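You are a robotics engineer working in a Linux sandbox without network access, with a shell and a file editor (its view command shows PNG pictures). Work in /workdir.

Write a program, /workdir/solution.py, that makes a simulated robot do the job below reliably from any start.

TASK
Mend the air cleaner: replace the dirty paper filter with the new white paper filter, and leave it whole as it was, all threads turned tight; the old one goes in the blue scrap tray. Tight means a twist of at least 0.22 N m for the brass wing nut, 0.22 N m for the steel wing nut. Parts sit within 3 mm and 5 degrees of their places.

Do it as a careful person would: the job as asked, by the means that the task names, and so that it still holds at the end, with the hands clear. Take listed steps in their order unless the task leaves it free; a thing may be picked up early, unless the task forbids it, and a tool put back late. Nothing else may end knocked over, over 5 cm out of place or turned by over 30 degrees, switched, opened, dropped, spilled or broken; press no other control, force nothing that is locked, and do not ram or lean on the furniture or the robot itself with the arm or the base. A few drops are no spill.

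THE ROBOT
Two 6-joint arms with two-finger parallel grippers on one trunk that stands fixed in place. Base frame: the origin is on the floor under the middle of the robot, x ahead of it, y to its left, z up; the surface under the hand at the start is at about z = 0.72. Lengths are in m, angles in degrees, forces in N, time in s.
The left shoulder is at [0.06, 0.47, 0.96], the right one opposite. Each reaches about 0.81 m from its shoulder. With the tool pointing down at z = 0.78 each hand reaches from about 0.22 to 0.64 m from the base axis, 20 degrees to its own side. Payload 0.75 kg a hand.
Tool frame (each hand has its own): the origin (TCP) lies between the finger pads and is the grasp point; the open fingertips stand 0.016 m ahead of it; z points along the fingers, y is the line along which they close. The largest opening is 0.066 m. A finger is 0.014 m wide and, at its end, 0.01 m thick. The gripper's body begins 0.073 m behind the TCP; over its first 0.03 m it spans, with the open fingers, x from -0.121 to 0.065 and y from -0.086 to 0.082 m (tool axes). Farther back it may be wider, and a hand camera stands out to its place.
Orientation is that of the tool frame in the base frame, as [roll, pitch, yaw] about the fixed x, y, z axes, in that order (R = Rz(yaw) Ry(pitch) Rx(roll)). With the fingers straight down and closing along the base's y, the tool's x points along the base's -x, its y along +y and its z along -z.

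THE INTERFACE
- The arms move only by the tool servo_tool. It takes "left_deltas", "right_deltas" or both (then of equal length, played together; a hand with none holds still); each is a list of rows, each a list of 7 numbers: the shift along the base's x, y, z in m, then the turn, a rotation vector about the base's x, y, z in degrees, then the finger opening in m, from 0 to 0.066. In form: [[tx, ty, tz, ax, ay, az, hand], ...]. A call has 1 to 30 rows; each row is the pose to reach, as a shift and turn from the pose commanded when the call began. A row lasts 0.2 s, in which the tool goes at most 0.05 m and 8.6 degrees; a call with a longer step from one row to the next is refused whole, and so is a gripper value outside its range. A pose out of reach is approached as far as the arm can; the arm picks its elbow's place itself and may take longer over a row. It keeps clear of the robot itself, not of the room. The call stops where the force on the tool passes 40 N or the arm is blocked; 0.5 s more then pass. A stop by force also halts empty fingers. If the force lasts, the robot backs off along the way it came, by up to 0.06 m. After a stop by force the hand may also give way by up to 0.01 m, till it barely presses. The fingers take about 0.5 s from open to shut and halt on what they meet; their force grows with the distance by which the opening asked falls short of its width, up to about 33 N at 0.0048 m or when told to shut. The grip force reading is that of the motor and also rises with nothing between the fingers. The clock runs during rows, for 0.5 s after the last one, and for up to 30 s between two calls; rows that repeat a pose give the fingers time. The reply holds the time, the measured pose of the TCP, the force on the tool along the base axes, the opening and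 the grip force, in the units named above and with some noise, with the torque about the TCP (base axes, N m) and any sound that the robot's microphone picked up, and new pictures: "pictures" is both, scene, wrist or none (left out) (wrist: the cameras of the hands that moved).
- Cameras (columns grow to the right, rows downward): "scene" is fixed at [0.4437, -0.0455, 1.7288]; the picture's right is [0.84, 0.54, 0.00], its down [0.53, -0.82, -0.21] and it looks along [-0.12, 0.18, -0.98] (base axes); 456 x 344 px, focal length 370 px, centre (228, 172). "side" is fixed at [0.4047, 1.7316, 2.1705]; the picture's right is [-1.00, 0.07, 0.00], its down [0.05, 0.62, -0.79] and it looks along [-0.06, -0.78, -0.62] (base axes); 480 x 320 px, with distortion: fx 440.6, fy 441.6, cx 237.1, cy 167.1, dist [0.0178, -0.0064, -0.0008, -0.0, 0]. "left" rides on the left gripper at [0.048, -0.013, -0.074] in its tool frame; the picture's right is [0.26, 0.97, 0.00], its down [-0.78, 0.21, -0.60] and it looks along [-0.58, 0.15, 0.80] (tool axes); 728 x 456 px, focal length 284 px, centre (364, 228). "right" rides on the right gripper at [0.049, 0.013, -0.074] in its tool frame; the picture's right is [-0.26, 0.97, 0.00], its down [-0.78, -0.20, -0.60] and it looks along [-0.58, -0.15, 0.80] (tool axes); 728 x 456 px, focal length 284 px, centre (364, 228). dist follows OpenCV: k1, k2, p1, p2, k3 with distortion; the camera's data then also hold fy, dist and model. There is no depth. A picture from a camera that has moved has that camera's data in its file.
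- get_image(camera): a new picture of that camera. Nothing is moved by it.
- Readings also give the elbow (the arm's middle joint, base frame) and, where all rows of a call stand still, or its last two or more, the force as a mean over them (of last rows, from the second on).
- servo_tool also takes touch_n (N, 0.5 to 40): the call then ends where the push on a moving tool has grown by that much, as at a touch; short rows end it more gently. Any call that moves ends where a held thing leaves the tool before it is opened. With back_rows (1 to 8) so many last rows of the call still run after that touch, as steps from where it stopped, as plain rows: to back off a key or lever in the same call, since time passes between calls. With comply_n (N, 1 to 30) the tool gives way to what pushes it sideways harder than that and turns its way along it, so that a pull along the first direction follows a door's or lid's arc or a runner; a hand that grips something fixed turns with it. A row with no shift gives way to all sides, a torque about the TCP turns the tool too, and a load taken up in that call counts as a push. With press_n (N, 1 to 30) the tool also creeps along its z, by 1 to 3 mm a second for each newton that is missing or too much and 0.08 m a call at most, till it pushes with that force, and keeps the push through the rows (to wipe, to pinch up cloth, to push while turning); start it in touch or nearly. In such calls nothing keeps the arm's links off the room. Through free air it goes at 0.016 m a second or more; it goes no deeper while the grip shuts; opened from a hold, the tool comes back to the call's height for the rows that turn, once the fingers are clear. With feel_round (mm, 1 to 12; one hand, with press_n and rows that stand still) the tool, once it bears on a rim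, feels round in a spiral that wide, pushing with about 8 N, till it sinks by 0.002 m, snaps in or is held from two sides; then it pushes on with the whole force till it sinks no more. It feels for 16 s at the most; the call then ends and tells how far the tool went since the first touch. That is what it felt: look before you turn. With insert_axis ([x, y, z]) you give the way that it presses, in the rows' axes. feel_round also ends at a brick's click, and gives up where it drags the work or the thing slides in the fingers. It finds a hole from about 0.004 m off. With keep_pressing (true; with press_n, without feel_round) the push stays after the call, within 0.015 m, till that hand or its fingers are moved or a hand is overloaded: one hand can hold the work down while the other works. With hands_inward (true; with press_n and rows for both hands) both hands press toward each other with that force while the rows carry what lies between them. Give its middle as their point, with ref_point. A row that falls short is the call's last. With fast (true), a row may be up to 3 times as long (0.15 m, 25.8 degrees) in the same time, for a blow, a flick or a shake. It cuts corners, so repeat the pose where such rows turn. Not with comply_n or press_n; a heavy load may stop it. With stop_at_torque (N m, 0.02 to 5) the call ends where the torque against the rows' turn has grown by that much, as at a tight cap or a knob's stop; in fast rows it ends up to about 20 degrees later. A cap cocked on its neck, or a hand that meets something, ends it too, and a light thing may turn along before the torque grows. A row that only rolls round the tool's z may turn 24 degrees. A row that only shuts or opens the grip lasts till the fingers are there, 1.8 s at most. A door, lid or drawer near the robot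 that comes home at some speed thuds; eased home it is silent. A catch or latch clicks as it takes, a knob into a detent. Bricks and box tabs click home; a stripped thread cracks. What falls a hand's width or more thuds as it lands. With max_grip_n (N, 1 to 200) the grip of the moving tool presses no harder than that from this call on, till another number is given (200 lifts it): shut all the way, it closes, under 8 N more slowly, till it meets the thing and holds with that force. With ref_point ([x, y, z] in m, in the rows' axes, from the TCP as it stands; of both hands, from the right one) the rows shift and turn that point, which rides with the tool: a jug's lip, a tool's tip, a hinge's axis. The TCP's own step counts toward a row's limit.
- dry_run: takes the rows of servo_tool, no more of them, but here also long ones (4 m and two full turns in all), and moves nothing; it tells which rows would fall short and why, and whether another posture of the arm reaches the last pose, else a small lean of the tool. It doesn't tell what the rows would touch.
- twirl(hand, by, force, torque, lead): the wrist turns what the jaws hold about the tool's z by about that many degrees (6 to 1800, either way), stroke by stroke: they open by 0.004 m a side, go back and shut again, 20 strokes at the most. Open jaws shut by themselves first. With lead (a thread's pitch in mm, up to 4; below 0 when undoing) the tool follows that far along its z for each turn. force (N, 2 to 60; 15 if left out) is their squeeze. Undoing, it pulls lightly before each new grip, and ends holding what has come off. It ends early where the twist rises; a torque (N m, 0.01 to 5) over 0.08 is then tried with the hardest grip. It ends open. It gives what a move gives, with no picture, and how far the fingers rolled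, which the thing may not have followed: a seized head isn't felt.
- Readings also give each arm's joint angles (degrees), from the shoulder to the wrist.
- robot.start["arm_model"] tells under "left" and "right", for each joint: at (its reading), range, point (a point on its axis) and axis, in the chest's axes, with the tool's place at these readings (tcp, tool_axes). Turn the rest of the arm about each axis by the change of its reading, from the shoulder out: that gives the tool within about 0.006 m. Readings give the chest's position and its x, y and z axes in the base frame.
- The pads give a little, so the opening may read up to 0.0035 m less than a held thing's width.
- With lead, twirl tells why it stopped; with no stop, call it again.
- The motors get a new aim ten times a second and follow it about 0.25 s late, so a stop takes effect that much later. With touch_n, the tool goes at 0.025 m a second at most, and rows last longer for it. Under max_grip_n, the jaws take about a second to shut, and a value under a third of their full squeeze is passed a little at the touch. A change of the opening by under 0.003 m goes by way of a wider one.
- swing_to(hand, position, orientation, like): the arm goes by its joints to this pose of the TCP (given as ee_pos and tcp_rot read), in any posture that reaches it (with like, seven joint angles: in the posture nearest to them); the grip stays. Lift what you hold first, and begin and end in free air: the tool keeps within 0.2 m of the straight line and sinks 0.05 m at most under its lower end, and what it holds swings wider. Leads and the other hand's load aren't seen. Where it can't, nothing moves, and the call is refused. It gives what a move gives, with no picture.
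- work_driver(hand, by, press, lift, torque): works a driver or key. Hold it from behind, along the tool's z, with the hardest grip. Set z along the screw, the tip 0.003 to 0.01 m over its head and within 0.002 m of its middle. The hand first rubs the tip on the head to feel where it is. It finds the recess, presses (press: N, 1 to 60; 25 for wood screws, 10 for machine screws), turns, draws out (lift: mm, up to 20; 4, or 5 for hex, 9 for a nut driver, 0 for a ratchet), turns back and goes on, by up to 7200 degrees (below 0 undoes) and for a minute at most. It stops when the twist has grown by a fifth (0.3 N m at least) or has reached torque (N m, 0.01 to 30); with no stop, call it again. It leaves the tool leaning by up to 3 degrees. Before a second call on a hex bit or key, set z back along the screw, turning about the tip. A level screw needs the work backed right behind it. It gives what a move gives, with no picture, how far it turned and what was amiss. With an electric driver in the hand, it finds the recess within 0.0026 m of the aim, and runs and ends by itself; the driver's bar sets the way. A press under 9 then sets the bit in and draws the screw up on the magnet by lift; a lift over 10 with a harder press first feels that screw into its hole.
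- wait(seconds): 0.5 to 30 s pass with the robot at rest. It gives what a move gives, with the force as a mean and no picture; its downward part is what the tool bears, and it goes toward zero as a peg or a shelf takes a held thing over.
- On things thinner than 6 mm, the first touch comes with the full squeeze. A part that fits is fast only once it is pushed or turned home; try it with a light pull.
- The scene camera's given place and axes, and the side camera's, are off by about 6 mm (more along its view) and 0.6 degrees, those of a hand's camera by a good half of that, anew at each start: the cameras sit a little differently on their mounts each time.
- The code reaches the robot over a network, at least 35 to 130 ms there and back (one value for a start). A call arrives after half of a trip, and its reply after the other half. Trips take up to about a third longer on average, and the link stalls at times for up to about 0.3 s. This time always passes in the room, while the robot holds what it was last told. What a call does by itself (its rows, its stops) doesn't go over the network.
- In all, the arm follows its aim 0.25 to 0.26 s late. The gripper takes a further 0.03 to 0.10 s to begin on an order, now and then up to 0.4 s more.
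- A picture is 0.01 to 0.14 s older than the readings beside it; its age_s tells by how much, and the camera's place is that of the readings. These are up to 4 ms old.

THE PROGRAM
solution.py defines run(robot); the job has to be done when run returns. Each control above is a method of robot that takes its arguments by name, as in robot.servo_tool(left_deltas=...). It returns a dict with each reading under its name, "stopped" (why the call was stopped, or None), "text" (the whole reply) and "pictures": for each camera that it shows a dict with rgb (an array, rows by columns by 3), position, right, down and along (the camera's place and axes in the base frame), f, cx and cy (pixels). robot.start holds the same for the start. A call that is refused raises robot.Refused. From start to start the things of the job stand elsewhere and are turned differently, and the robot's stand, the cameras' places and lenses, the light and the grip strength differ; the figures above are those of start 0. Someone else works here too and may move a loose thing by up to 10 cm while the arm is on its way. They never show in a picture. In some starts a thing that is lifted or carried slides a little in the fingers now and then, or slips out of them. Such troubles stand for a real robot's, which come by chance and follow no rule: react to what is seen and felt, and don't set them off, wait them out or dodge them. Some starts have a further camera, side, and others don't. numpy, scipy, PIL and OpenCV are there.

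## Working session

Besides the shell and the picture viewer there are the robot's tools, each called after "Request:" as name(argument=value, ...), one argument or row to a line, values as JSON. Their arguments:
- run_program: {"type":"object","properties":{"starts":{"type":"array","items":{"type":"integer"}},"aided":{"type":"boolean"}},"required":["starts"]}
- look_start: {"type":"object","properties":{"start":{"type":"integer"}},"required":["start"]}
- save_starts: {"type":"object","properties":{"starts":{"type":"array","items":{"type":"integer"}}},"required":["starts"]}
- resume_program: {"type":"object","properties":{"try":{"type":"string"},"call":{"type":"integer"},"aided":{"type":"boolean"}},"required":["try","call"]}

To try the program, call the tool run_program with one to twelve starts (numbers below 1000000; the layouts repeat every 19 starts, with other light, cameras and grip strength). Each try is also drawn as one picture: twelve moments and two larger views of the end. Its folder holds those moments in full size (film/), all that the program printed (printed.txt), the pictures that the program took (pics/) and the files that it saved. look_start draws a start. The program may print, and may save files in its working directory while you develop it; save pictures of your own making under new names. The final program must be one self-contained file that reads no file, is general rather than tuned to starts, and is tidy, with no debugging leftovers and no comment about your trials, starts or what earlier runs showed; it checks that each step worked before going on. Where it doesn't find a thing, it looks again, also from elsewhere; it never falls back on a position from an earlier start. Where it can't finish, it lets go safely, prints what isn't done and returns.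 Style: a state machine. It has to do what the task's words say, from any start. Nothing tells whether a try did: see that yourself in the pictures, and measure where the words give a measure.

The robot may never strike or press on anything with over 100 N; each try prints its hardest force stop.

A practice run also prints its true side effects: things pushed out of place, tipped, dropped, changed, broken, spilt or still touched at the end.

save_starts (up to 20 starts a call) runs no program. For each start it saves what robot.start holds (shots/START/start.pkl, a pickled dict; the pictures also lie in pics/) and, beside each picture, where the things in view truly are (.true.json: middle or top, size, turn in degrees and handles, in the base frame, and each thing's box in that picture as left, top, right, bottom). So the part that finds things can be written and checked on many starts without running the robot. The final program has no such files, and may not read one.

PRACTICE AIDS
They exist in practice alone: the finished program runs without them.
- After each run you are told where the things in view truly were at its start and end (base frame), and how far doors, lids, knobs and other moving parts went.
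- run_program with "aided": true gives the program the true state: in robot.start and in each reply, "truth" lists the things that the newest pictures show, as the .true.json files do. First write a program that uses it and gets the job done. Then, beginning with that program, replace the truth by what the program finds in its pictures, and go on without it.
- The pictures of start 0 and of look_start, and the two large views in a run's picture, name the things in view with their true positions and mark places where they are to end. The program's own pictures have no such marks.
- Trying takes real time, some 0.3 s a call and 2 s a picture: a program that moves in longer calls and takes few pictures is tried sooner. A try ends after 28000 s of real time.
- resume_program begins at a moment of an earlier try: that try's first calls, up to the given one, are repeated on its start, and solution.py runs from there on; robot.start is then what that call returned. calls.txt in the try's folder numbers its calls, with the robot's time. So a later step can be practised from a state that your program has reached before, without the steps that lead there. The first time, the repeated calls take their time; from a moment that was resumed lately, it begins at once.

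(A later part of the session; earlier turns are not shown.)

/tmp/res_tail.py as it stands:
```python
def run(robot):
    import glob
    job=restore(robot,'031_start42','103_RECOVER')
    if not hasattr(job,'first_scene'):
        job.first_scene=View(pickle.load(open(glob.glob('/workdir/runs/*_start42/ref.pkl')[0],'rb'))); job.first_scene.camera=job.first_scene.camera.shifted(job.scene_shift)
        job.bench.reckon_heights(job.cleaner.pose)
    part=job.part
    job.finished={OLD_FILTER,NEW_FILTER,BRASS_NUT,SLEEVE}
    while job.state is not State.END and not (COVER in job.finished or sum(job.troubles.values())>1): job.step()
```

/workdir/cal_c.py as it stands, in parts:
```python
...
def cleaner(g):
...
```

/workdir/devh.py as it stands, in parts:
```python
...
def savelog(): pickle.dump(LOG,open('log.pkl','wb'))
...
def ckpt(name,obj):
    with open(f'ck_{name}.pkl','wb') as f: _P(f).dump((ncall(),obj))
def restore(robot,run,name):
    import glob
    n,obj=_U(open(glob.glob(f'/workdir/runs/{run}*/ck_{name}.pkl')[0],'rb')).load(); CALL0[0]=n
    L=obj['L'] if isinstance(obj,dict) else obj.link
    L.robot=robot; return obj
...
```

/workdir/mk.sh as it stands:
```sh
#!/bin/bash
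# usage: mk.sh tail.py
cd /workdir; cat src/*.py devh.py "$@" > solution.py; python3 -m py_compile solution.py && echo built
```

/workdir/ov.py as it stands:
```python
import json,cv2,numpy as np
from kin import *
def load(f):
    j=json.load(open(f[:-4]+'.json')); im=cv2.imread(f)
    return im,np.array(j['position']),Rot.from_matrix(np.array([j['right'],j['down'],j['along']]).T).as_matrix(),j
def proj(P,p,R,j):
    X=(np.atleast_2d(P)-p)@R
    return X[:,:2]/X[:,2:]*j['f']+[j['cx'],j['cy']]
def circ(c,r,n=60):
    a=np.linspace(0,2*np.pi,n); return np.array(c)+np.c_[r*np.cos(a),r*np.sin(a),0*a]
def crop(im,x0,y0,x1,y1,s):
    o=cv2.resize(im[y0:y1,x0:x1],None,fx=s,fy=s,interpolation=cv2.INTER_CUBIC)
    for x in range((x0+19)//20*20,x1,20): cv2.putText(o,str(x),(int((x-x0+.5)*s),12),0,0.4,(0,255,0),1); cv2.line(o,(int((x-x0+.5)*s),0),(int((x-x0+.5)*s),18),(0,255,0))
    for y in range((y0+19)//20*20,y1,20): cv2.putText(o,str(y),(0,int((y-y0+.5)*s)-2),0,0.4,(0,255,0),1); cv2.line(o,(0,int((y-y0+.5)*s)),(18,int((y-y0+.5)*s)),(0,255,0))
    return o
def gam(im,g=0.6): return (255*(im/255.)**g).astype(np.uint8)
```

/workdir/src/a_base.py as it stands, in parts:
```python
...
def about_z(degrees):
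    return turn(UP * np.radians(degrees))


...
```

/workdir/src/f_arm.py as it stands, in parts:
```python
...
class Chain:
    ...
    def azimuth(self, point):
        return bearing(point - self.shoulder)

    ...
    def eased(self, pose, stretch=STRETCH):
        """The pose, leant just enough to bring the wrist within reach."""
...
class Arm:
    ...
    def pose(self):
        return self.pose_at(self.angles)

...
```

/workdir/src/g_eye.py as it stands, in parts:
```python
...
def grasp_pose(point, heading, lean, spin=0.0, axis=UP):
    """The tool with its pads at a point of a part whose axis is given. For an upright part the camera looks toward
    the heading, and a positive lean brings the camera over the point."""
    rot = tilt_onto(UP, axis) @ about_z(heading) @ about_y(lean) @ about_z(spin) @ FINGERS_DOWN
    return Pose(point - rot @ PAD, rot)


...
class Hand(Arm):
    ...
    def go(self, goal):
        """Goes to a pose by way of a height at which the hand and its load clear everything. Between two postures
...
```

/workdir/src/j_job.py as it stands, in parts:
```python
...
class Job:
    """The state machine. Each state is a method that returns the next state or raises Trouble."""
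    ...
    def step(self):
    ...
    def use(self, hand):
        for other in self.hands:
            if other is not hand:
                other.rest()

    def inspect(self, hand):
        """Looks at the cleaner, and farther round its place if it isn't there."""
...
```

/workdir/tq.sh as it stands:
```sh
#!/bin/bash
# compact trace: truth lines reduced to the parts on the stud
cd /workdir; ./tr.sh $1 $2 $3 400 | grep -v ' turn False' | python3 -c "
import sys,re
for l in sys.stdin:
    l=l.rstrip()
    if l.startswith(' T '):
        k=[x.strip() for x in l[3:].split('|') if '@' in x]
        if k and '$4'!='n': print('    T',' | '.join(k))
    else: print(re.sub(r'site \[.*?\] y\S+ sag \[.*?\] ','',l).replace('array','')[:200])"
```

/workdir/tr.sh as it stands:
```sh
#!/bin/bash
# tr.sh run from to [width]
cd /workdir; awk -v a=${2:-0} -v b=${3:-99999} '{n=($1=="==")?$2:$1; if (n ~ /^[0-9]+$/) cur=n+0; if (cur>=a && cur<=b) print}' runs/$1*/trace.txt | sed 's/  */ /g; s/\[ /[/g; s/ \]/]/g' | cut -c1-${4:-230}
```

```bash
cd /workdir; ls runs | tail -1; ./tq.sh 036 119 9999 n | head -90
```

```text
036_start42
 119 inspect ok dirty[-0.2 -0.2 65.6] brass[-0.2 -0.1 126.3] foam [1.9 1.2 69.6] 0.76 0.77 0.76 0.94 0.94 d0.83 b0.88 f0.95
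 123 loose left at [445.1 25.9 720.] (([339.4, 102.8, 770.1]), ([0.26, -0.96, -0.15])) 0.4 0.35 0.33 0.64 0.53 0.52 0.53 0.67 0.65 0.6 0.48
 125 loose left at [448.4 234.7 720.] (([416.9, 189.5, 759.2]), ([0.5 , 0.87, -0.01])) 0.38 0.32 0.34 0.28 0.31 0.29 0.93
 125 search cover (([416.9, 189.5, 759.2]), ([0.5 , 0.87, -0.01]), -145) T cover [440 231] z-1 t90 | base [0.355, 0.049] y-90.0
== 125 CHOOSE cover sim 276 real 110
 plan left lean 35 take -123 [0.4169 0.1895 0.7622] slanting leave 101 None
== 125 PICK_UP cover sim 276 real 110
 128 bench (([421.9, 186. , 771.1]), -138) [0.52 0.85 -0.01] 0.88 T cover [440 231] z-1 t90 | base [0.355, 0.049] y-90.0
 130 bench (([422. , 186.1, 770.9]), -136) [0.52 0.86 -0.01] 0.9 T cover [440 231] z-1 t90 | base [0.355, 0.049] y-90.0
 132 bench (([421.8, 186.2, 770.2]), -134) [0.51 0.86 -0.01] 0.93 T cover [440 231] z-1 t90 | base [0.355, 0.049] y-90.0
 133 trim 1 rounds left [0.1 0.1 0.4]
 137 slide True off [0.5 0.6 -0.4] F [3.4, 0.1, 2.3]
 145 trim 8 rounds left [1.1 0.1 0.3]
 146 grip (0, 200.0) w 0.039 f 33.2
 149 hold [-59.3 -6.5 90.6] ax [33.3 3.8] w 0.039 H0.91/2 T cover [454 260] z21 t90 | base [0.355, 0.049] y-90.0
== 149 PUT_ON cover sim 323 real 177
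 153 inspect ok dirty[-0.2 -0.2 65.6] brass[-0.2 -0.1 126.3] foam [0.7 3.5 66.4] HELD [16.8 -101.3 210.3] tilt [-1.7 0.7] hold [-59.4 -4.8 91.] H0.82/24 0.96 0.97 0.97 d0.95! b0.67! f0.91
 155 inspect None dirty[-0.2 -0.2 65.6] brass[-0.2 -0.1 126.3] foam [0.7 3.5 66.4] HELD [-2.4 -2.8 201.4] tilt [0.6 0.6] hold [-59.5 -4.8 91.] H0.85/1 0.0 0.0 0.0 0.0 0.0 0.0 0.0 0.0 0.0
 162 slide True off [-0.1 0.2 0.6] F [1.2, -1.7, 3.6] h 155.6
 163 inspect None dirty[-0.2 -0.2 65.6] brass[-0.2 -0.1 126.3] foam [0.7 3.5 66.4] HELD [0.1 -0.4 155.5] tilt [-0.2 0.1] hold [-59.7 -4.9 91.] H0.81/24 0.0 0.0 0.0 0.0 0.0 0.0 0.0 0.0 0.0
 168 slide True off [0.7 -0.3 0.8] F [2.1, -1.2, 4.1] h 125.8
 169 inspect None dirty[-0.2 -0.2 65.6] brass[-0.2 -0.1 126.3] foam [0.7 3.5 66.4] HELD [0.6 0.4 125.8] tilt [-0.1 0.2] hold [-59.8 -4.8 90.9] H0.82/24 0.0 0.0 0.0 0.0 0.0 0.0 0.0 0.0 0.0
 172 slide True off [0.2 0.2 0.7] F [1.7, -2.1, 4.6] h 104.7
 173 inspect None dirty[-0.2 -0.2 65.6] brass[-0.2 -0.1 126.3] foam [0.7 3.5 66.4] HELD [-0. -0.3 104.7] tilt [-0. 0.3] hold [-59.9 -4.7 90.8] H0.79/24 0.0 0.0 0.0 0.0 0.0 0.0 0.0 0.0 0.0
 175 inspect None dirty[-0.2 -0.2 65.6] brass[-0.2 -0.1 126.3] foam [0.7 3.5 66.4] HELD [-0.7 -0.2 100.8] tilt [0. 0.3] hold [-60. -4.6 90.8] H0.8/24 0.0 0.0 0.0 0.0 0.0 0.0 0.0 0.0 0.0
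 180 trim 5 rounds left [4.3 0.4 0.4]
 181 dip F [-1.6, 7.0, 8.2] h 97.4 at [-0.2 3.9 182.4]
 183 inspect None dirty[-0.2 -0.2 65.6] brass[-0.2 -0.1 126.3] foam [0.7 3.5 66.4] HELD [0.5 0.5 102.1] tilt [-0.1 0.] hold [-59.9 -4.6 90.8] H0.81/24 0.0 0.0 0.0 0.0 0.0 0.0 0.0 0.0 0.0
 183 trim 0 rounds left [6.3 0.2 0.1]
 184 dip F [-2.4, 4.8, 15.6] h 100.8 at [1.2 -0.4 185.8]
 186 inspect None dirty[-0.2 -0.2 65.6] brass[-0.2 -0.1 126.3] foam [0.7 3.5 66.4] HELD [-1.9 -0.7 101.8] tilt [0.9 0.2] hold [-61.4 -4.3 89.7] H0.81/24 0.0 0.0 0.0 0.0 0.0 0.0 0.0 0.0 0.0
 188 trim 2 rounds left [8.3 0.2 0.1]
 189 dip F [-0.7, 3.1, 3.4] h 89.3 at [-1.8 4.4 174.3]
 191 slide True off [4.4 2. 1.8] F [2.8, 0.2, 4.2] h 77.9
 194 slide False off [5.5 0.6 14.9] F [3.9, 1.2, 11.0] h 74.0
 196 grip (0.066,) w 0.066 f 0.1
== 197 CHECK cover sim 453 real 473
 198 inspect ok cover[-0.2 0.1 65.9] 0.74 0.64 0.62 0.63 0.63 c0.79
 198 crooked cover False [-0.2 0.1 65.9] ax [0. 0. 1.] c0.8! 0.7 0.68 0.7 0.65 0.69 0.65 0.73 0.44
 198 bears cover True c0.8
```

```bash
cd /workdir && ./tr.sh 036 189 9999 | grep -A1 -E "inspect" ; python3 vv.py 036 153,163,183,198 2 - 1; grep -h -A1 "inspect" runs/0{29,30}*/trace.txt | grep -o "cover@[^|]*" | sort | uniq -c | sort -rn | awk '{print $1,$2,$3,$4,$5,$6}' | grep -E "z(6[0-9]|7[0-3]) " | head -30
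```

```text
 198 inspect ok site [358.6 51.1 722.5] y-87.9 sag [2.4 -3.3 0.] cover[-0.2 0.1 65.9] 0.74 0.64 0.62 0.63 0.63 c0.79
 T steel [442 79] z0 t0 y139.0 | brass@[0 0] z126 t0 y-90.0 | cover@[0 2] z67 t3 | foam@[0 0] z70 t0 | dirty@[0 0] z66 t0 | white [350 269] z0 t0 | base [0.355, 0.049] y-90.0
61 cover@[0 0] z66 t0 
20 cover@[1 1] z66 t0 
15 cover@[ 1 -1] z66 t0
8 cover@[-14 8] z65 t26 
8 cover@[-1 0] z66 t0 
5 cover@[0 1] z66 t0 
4 cover@[ 0 -1] z66 t0
1 cover@[1 0] z66 t0 
1 cover@[-1 0] z66 t1 
```

View /workdir/tmp/a.png

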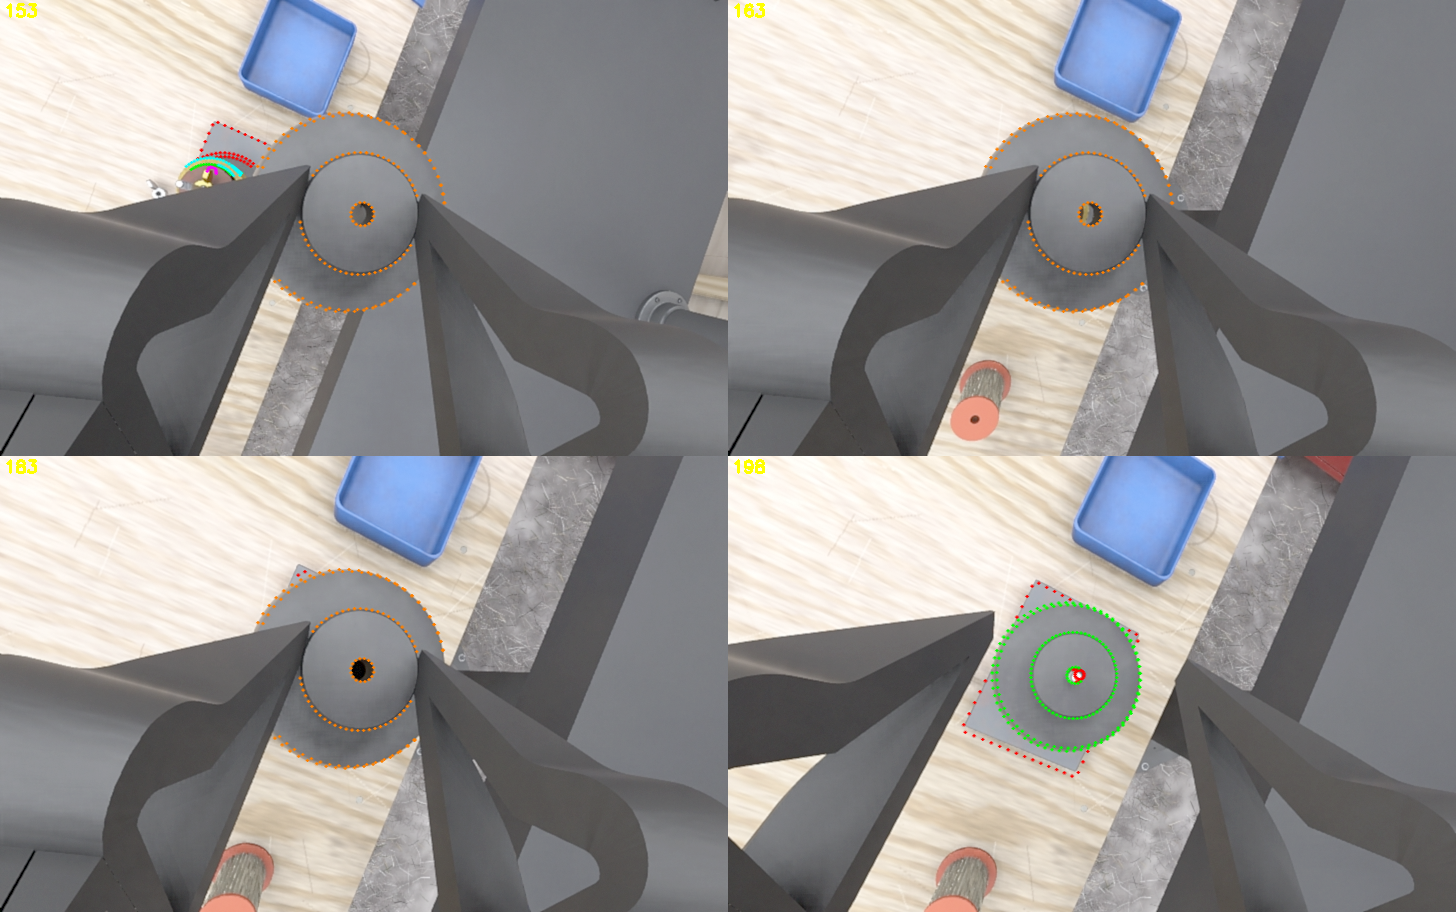

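```bash
cd /workdir && for d in runs/0{25,26,27,28,29,30}*; do awk -v d=$d '/^== .*PUT_ON cover/{p=1;print d} /^== .*CHOOSE/{p=0} p' $d/trace.txt 2>/dev/null | sed 's/  */ /g; s/\[ /[/g' | grep -E "^runs|slide|dip|^ T|HELD" | sed -E 's/site.*HELD/HELD/; s/^ T.*(cover@[^|]*).*/   \1/' | grep -v "^ T" | tail -9 | cut -c1-150; done; grep -h -A1 "CHOOSE foam" runs/030*/trace.txt | grep plan | head -20
```

```text
 609 slide True off [-0.3 -0.4 -1. ] F [1.0, -2.2, 3.3] h 103.0
 610 inspect ok HELD [0.1 -0.1 103. ] tilt [0. -0.] hold [-34.2 -0.3 101.1] H0.92/1 1.0 1.0 n0.0! b0.0! f0.0!
   cover@[-1 -2] z102 t0 
 612 inspect ok HELD [0.8 -0.2 99.6] tilt [-0. -0.] hold [-34.2 -0.2 101.1] H0.92/1 1.0 1.0 n0.0! b0.0! f0.0!
   cover@[-1 -2] z98 t0 
 615 dip F [-4.0, 5.3, 6.0] h 92.8 at [0.2 0.8 177.8]
 617 slide True off [0.6 1. -1.4] F [0.3, -0.6, 3.5] h 74.6
 620 slide False off [0.9 0.6 8.4] F [0.8, -0.3, 11.2] h 67.4
   cover@[1 -1] z66 t0 
 578 slide True off [-0.6 -0.9 1.3] F [-0.5, -0.6, 4.0] h 105.3
 579 inspect ok HELD [1. -0.3 104.5] tilt [-0.1 -0.1] hold [-34.4 0.8 103.1] H0.92/1 1.0 1.0 n0.0! b0.0! f0.0!
   cover@[0 0] z104 t1 
 581 inspect ok HELD [0.5 -0.3 100.6] tilt [-0. -0.] hold [-34.4 0.8 103.1] H0.93/1 1.0 1.0 n0.0! b0.0! f0.0!
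   cover@[0 0] z100 t1 
 588 dip F [-0.3, 0.2, 2.9] h 88.9 at [1.2 -0.6 173.9]
 590 slide True off [-1.3 -0.9 1.2] F [2.2, -0.5, 3.6] h 77.3
 594 slide False off [-0.1 -1.6 6.8] F [1.2, -1.5, 11.0] h 65.9
   cover@[1 -1] z66 t0 
 628 slide True off [0.4 -0.3 -1.5] F [0.5, 1.6, 3.0] h 102.5
 629 inspect ok HELD [0.2 0. 102.1] tilt [0.1 0.2] hold [-33.4 -0.3 101.3] H0.86/1 1.0 1.0 n0.0! b0.0! f0.0!
   cover@[0 0] z102 t0 
 631 inspect ok HELD [-0.1 0.2 100.5] tilt [0.1 0.2] hold [-33.4 -0.3 101.3] H0.86/1 1.0 1.0 n0.0! b0.0! f0.0!
   cover@[1 0] z100 t0 
 632 dip F [-0.8, -1.6, 2.5] h 83.9 at [1.7 -0.4 168.9]
 634 slide True off [-0.9 -1.1 -3.1] F [-0.2, -1.4, 3.8] h 72.9
 638 slide False off [0. 1.1 7. ] F [-0.7, -1.5, 10.0] h 66.0
   cover@[1 1] z66 t0 
runs/030_start28
 686 slide True off [-0.5 -1.1 0.2] F [1.5, 2.4, 3.4] h 104.2
 687 inspect ok HELD [1. -1.6 106.4] tilt [-0.1 0. ] hold [-33.5 0.2 101.5] H0.86/1 1.0 1.0 n0.0! b0.0! f0.0!
   cover@[-2 -1] z106 t0 
 689 inspect ok HELD [-0.3 -0.9 102.2] tilt [-0. 0.] hold [-33.5 0.2 101.6] H0.86/1 1.0 1.0 n0.0! b0.0! f0.0!
   cover@[-2 0] z101 t0 
 694 dip F [-1.8, -3.7, 3.4] h 91.7 at [0.1 0.4 176.7]
 696 slide True off [0.8 -0.6 2.9] F [3.3, 3.0, 3.6] h 79.0
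 700 slide False off [1.2 0.2 7.5] F [4.7, 4.2, 10.4] h 66.6
   cover@[0 0] z66 t0 
   cover@[-2 5] z91 t4 
   cover@[-14 8] z65 t26 
   cover@[-14 8] z65 t26 
   cover@[-14 8] z65 t26 
   cover@[-14 8] z65 t26 
   cover@[-14 8] z65 t26 
   cover@[-14 8] z65 t26 
   cover@[-14 8] z65 t26 
   cover@[-14 8] z65 t26 
   plan right lean 0 take 50 None leave -111 [ 0.535 -0.26   0.72 ]
   plan right lean 20 take -130 [ 0.6071 -0.1541  0.72  ] leave -155 None
   plan left lean 0 take -43 None leave 83 [0.505 0.415 0.72 ]
   plan left lean 20 take 127 [0.3986 0.2873 0.72  ] leave 112 None
   plan left lean 20 take 135 [0.5228 0.3009 0.72  ] leave 112 None
   plan right lean -2 take 47 None leave 21 [ 0.37 -0.35  0.72]
   plan right lean 20 take 174 [ 0.5972 -0.2811  0.72  ] leave -158 None
   plan right lean -2 take 53 None leave 34 [ 0.325 -0.29   0.72 ]
   plan right lean 20 take -179 [ 0.554  -0.2284  0.72  ] leave -152 None
```

```bash
cd /workdir && cat > t/obl.py <<'EOF'
def views(job):
    h=job.hands[0]; _JOB[0]=job; c=job.cleaner.pose.pos; az=h.chain.azimuth(c)
    for tw,back,z,lean in ((0,0.10,0.15,0),(0,0.12,0.2,0),(0,0.09,0.22,0),(60,0.1,0.15,0),(-40,0.08,0.21,-15)):
        job.use(h); h.go(h.chain.eased(grasp_pose(c+about_z(az+tw)@[-back,0,z],az+tw,lean))); job.cleaner.inspect(h)
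    savelog()
def run(robot):
    if robot.start['time_s']<1:
        job=Job(robot); job.step()
    else:
        job=restore(robot,'036','197_CHECK'); ckpt('197_X',job)
    views(job)
EOF
./mk.sh t/dev.py t/obl.py
```

```text
built
```

Request:
resume_program(
  try="036_start42",
  call=197,
  aided=true,
)

```text
start 42: the program ran to its end; ended at 479 s after 12 calls; force stops 0; side effects: none; picture: runs/037_start42/film.png
truly, at the start (base frame, m): white paper filter middle [0.35, 0.269, 0.75], turned -111.0 degrees; air cleaner cover middle [0.355, 0.05, 0.837], turned -90.0 degrees; steel wing nut middle [0.355, 0.05, 0.897], turned -90.0 degrees; scrap top [0.35, -0.15, 0.724], turned -90.0 degrees; air cleaner base middle [0.355, 0.05, 0.81], turned -90.0 degrees; blue scrap tray middle [0.35, -0.15, 0.735], turned -90.0 degrees
truly, at the end (base frame, m): white paper filter middle [0.35, 0.269, 0.75], turned -111.0 degrees; yellow foam sleeve middle [0.356, 0.048, 0.812], turned -90.0 degrees; brass wing nut middle [0.355, 0.049, 0.855], turned -90.0 degrees; air cleaner cover middle [0.356, 0.049, 0.84], turned 98.0 degrees; steel wing nut middle [0.442, 0.079, 0.729], turned 139.0 degrees; dirty paper filter middle [0.355, 0.049, 0.816], turned -90.0 degrees; scrap top [0.35, -0.15, 0.724], turned -90.0 degrees; air cleaner base middle [0.355, 0.049, 0.81], turned -90.0 degrees; blue scrap tray middle [0.35, -0.15, 0.735], turned -90.0 degrees; microfibre cloth middle [0.39, -0.471, 0.723]
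```

Request:
run_program(
  starts=[42,53],
  aided=true,
)

```text
start 42: the program ran to its end; ended at 60 s after 25 calls; force stops 0; side effects: none; picture: runs/038_start42/film.png
truly, at the start (base frame, m): white paper filter middle [0.35, 0.269, 0.75], turned -111.0 degrees; air cleaner cover middle [0.355, 0.05, 0.837], turned -90.0 degrees; steel wing nut middle [0.355, 0.05, 0.897], turned -90.0 degrees; scrap top [0.35, -0.15, 0.724], turned -90.0 degrees; air cleaner base middle [0.355, 0.05, 0.81], turned -90.0 degrees; blue scrap tray middle [0.35, -0.15, 0.735], turned -90.0 degrees
truly, at the end (base frame, m): white paper filter middle [0.35, 0.269, 0.75], turned -111.0 degrees; air cleaner cover middle [0.355, 0.05, 0.837], turned -90.0 degrees; steel wing nut middle [0.355, 0.05, 0.897], turned -90.0 degrees; scrap top [0.35, -0.15, 0.724], turned -90.0 degrees; air cleaner base middle [0.355, 0.05, 0.81], turned -90.0 degrees; microfibre cloth middle [0.39, -0.471, 0.723]; blue scrap tray middle [0.35, -0.15, 0.735], turned -90.0 degrees

start 53: the program ran to its end; ended at 62 s after 25 calls; force stops 0; side effects: none; picture: runs/038_start53/film.png
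truly, at the start (base frame, m): white paper filter middle [0.438, 0.326, 0.75], turned 83.0 degrees; air cleaner cover middle [0.455, 0.1, 0.837], turned -90.0 degrees; steel wing nut middle [0.455, 0.1, 0.897], turned -90.0 degrees; scrap top [0.45, -0.1, 0.724], turned -90.0 degrees; blue scrap tray middle [0.45, -0.1, 0.735], turned -90.0 degrees; air cleaner base middle [0.455, 0.1, 0.81], turned -90.0 degrees
truly, at the end (base frame, m): white paper filter middle [0.438, 0.326, 0.75], turned 83.0 degrees; air cleaner cover middle [0.455, 0.1, 0.837], turned -90.0 degrees; steel wing nut middle [0.455, 0.1, 0.897], turned -90.0 degrees; scrap top [0.45, -0.1, 0.724], turned -90.0 degrees; air cleaner base middle [0.455, 0.1, 0.81], turned -90.0 degrees; blue scrap tray middle [0.45, -0.1, 0.735], turned -90.0 degrees; microfibre cloth middle [0.491, -0.421, 0.723]
```

```bash
cd /workdir; for r in 037 038_start42 038_start53; do ./tq.sh $r 0 9999 | head -30; done
```

```text
 200 inspect None dirty[-0.2 -0.2 65.6] brass[-0.2 -0.1 126.3] foam [0.7 3.5 66.4] 0.32 0.5 0.37 0.26 0.27 0.33 0.31 0.33 0.31
    T brass@[0 0] z126 t0 y-90.0 | cover@[1 0] z67 t2 | foam@[1 -1] z70 t0 | dirty@[0 0] z66 t0
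 202 inspect None dirty[-0.2 -0.2 65.6] brass[-0.2 -0.1 126.3] foam [0.7 3.5 66.4] 0.54 0.52 0.4 0.46 0.35 0.46 0.36 0.47 0.36
    T brass@[0 0] z126 t0 y-90.0 | cover@[1 0] z67 t2 | foam@[1 -1] z70 t0 | dirty@[0 0] z66 t0
 204 inspect None dirty[-0.2 -0.2 65.6] brass[-0.2 -0.1 126.3] foam [0.7 3.5 66.4] 0.47 0.48 0.49 0.42 0.34 0.3 0.36 0.4 0.38
    T brass@[0 0] z126 t0 y-90.0 | cover@[1 0] z67 t2 | foam@[1 -1] z70 t0 | dirty@[0 0] z66 t0
 206 inspect None dirty[-0.2 -0.2 65.6] brass[-0.2 -0.1 126.3] foam [0.7 3.5 66.4] 0.52 0.43 0.4 0.2 0.32 0.24 0.34 0.33 0.28
    T brass@[0 0] z126 t0 y-90.0 | cover@[1 0] z67 t2 | foam@[1 -1] z70 t0 | dirty@[0 0] z66 t0
 209 inspect None dirty[-0.2 -0.2 65.6] brass[-0.2 -0.1 126.3] foam [0.7 3.5 66.4] 0.39 0.46 0.49 0.48 0.35 0.43 0.27 0.39 0.27
    T brass@[0 0] z126 t0 y-90.0 | cover@[1 0] z67 t2 | foam@[1 -1] z70 t0 | dirty@[0 0] z66 t0
== 0 SURVEY sim 0 real 0
 5 inspect ok cover[0.3 -0.2 66.2] steel[-0.4 0.2 167.6] 0.85 1.0 0.7 0.91 0.87 0.87 c0.92 s0.92
    T steel@[0 0] z168 t0 y-90.0 | cover@[0 0] z66 t0
 10 inspect ok cover[0.1 -0.2 66.] steel[-0.6 -0.6 169.4] 1.0 0.72 0.86 0.87 0.87 c0.88 s0.91
    T steel@[0 0] z168 t0 y-90.0 | cover@[0 0] z66 t0
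 14 loose left at [347.4 275.9 720.] (([351.9, 272.4, 717.3]), ([0.01, -0.01, 1.])) 0.94
 14 search new filter (([351.9, 272.4, 717.3]), ([0.01, -0.01, 1.]), 0) T white [350 269] z0 t0 | base [0.355, 0.05] y-90.0
 16 inspect ok cover[0.3 0.1 65.7] steel[-0.5 -0.6 168.6] 0.9 0.91 0.91 c0.95 s0.85
    T steel@[0 0] z168 t0 y-90.0 | cover@[0 0] z66 t0
 18 inspect ok cover[0.3 0. 66.1] steel[0. -0.3 169.] 0.92 0.91 0.91 c0.91 s0.9
    T steel@[0 0] z168 t0 y-90.0 | cover@[0 0] z66 t0
 20 inspect ok cover[0. -0.1 65.9] steel[0.2 0.1 168.] 0.89 0.89 0.89 c0.92 s0.92
    T steel@[0 0] z168 t0 y-90.0 | cover@[0 0] z66 t0
 22 inspect ok cover[0. -0.1 65.9] steel[-0. -0.6 168.7] 0.87 0.89 0.89 c0.94 s0.82
    T steel@[0 0] z168 t0 y-90.0 | cover@[0 0] z66 t0
 25 inspect ok cover[0.1 0. 65.7] steel[-0.6 0. 168.7] 0.84 0.96 0.96 c0.9 s0.8
    T steel@[0 0] z168 t0 y-90.0 | cover@[0 0] z66 t0
== 0 SURVEY sim 0 real 0
 5 inspect ok cover[0.5 -0.3 66.2] steel[0.5 -0.4 169.] 0.84 1.0 0.84 0.88 0.87 0.87 c0.87 s0.88
    T steel@[0 0] z168 t0 y-90.0 | cover@[0 0] z66 t0
 10 inspect ok cover[0.3 -0.1 65.7] steel[0.5 -0.1 167.8] 1.0 0.77 0.88 0.92 0.92 c0.89 s0.95
    T steel@[0 0] z168 t0 y-90.0 | cover@[0 0] z66 t0
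 14 loose left at [448.4 327.4 720.] (([439.1, 325.8, 716.8]), ([0.01, -0.01, 1.])) 0.96
 14 search new filter (([439.1, 325.8, 716.8]), ([0.01, -0.01, 1.]), 0) T white [438 326] z0 t0 | base [0.455, 0.1] y-90.0
 16 inspect ok cover[0.4 0.3 65.5] steel[-0.2 -0.4 168.2] 0.92 0.85 0.85 c0.96 s0.82
    T steel@[0 0] z168 t0 y-90.0 | cover@[0 0] z66 t0
 18 inspect ok cover[0. -0. 65.7] steel[0.4 0.5 167.7] 0.9 0.9 0.9 c0.91 s0.91
    T steel@[0 0] z168 t0 y-90.0 | cover@[0 0] z66 t0
 20 inspect ok cover[-0. -0.1 65.7] steel[0.4 0.8 167.2] 0.91 0.9 0.9 c0.9 s0.93
    T steel@[0 0] z168 t0 y-90.0 | cover@[0 0] z66 t0
 22 inspect ok cover[-0.1 0.1 65.6] steel[-0.2 0.5 167.9] 0.89 0.88 0.88 c0.96 s0.9
    T steel@[0 0] z168 t0 y-90.0 | cover@[0 0] z66 t0
 25 inspect ok cover[0. 0.1 65.5] steel[-0.4 -0.1 168.4] 0.91 0.9 0.9 c0.92 s0.9
    T steel@[0 0] z168 t0 y-90.0 | cover@[0 0] z66 t0
```

```bash
cd /workdir; ls; wc -l src/*.py; cat mk.sh; cat res.sh; cat ed.py
```

```text
__pycache__
cal_c.py
cal_d.py
cal_f.py
cal_n.py
cal_n2.py
cal_n3.py
cal_s.py
chk1.py
chk2.py
dev2.py
devh.py
devlib.py
ed.py
fin.py
holdt.py
id1.py
id2.py
id3.py
kin.py
lagh.py
lagstat.py
lagv.py
lagw.py
last.sh
lg.py
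mk.sh
mont.py
off.py
old
ov.py
pics
res.sh
runs
shots
show.py
solution.py
src
start0
t
tmp
topv.py
tq.sh
tr.sh
trayt.py
vdev.py
vv.py
x.py
   90 src/a_base.py
  319 src/b_view.py
   52 src/c_fingers.py
  233 src/d_things.py
  249 src/f_arm.py
  117 src/g_eye.py
  211 src/h_world.py
  121 src/i_plan.py
  515 src/j_job.py
 1907 total
#!/bin/bash
# usage: mk.sh tail.py
cd /workdir; cat src/*.py devh.py "$@" > solution.py; python3 -m py_compile solution.py && echo built
#!/bin/bash
# res.sh run ckname [stop-expression] : build a resuming solution
cd /workdir; st=${1##*_}
cat > /tmp/res_tail.py <<EOT
def run(robot):
    import glob
    job=restore(robot,'$1','$2')
    if not hasattr(job,'first_scene'):
        job.first_scene=View(pickle.load(open(glob.glob('/workdir/runs/*_$st/ref.pkl')[0],'rb'))); job.first_scene.camera=job.first_scene.camera.shifted(job.scene_shift)
        job.bench.reckon_heights(job.cleaner.pose)
    part=job.part
    ${4:-pass}
    while job.state is not State.END and not (${3:-False}): job.step()
EOT
./mk.sh t/dev.py /tmp/res_tail.py
def sub(f,a,b,n=1):
    s=open(f).read(); assert s.count(a)>=1,(f,a); open(f,'w').write(s.replace(a,b) if n==0 else s.replace(a,b,n))
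def between(f,a,b,new):
    s=open(f).read(); i=s.index(a); k=s.index(b,i) if b else len(s); open(f,'w').write(s[:i]+new+s[k:])
A,B,C,D,F,G,H,I,J=['src/'+n+'.py' for n in 'a_base b_view c_fingers d_things f_arm g_eye h_world i_plan j_job'.split()]
```

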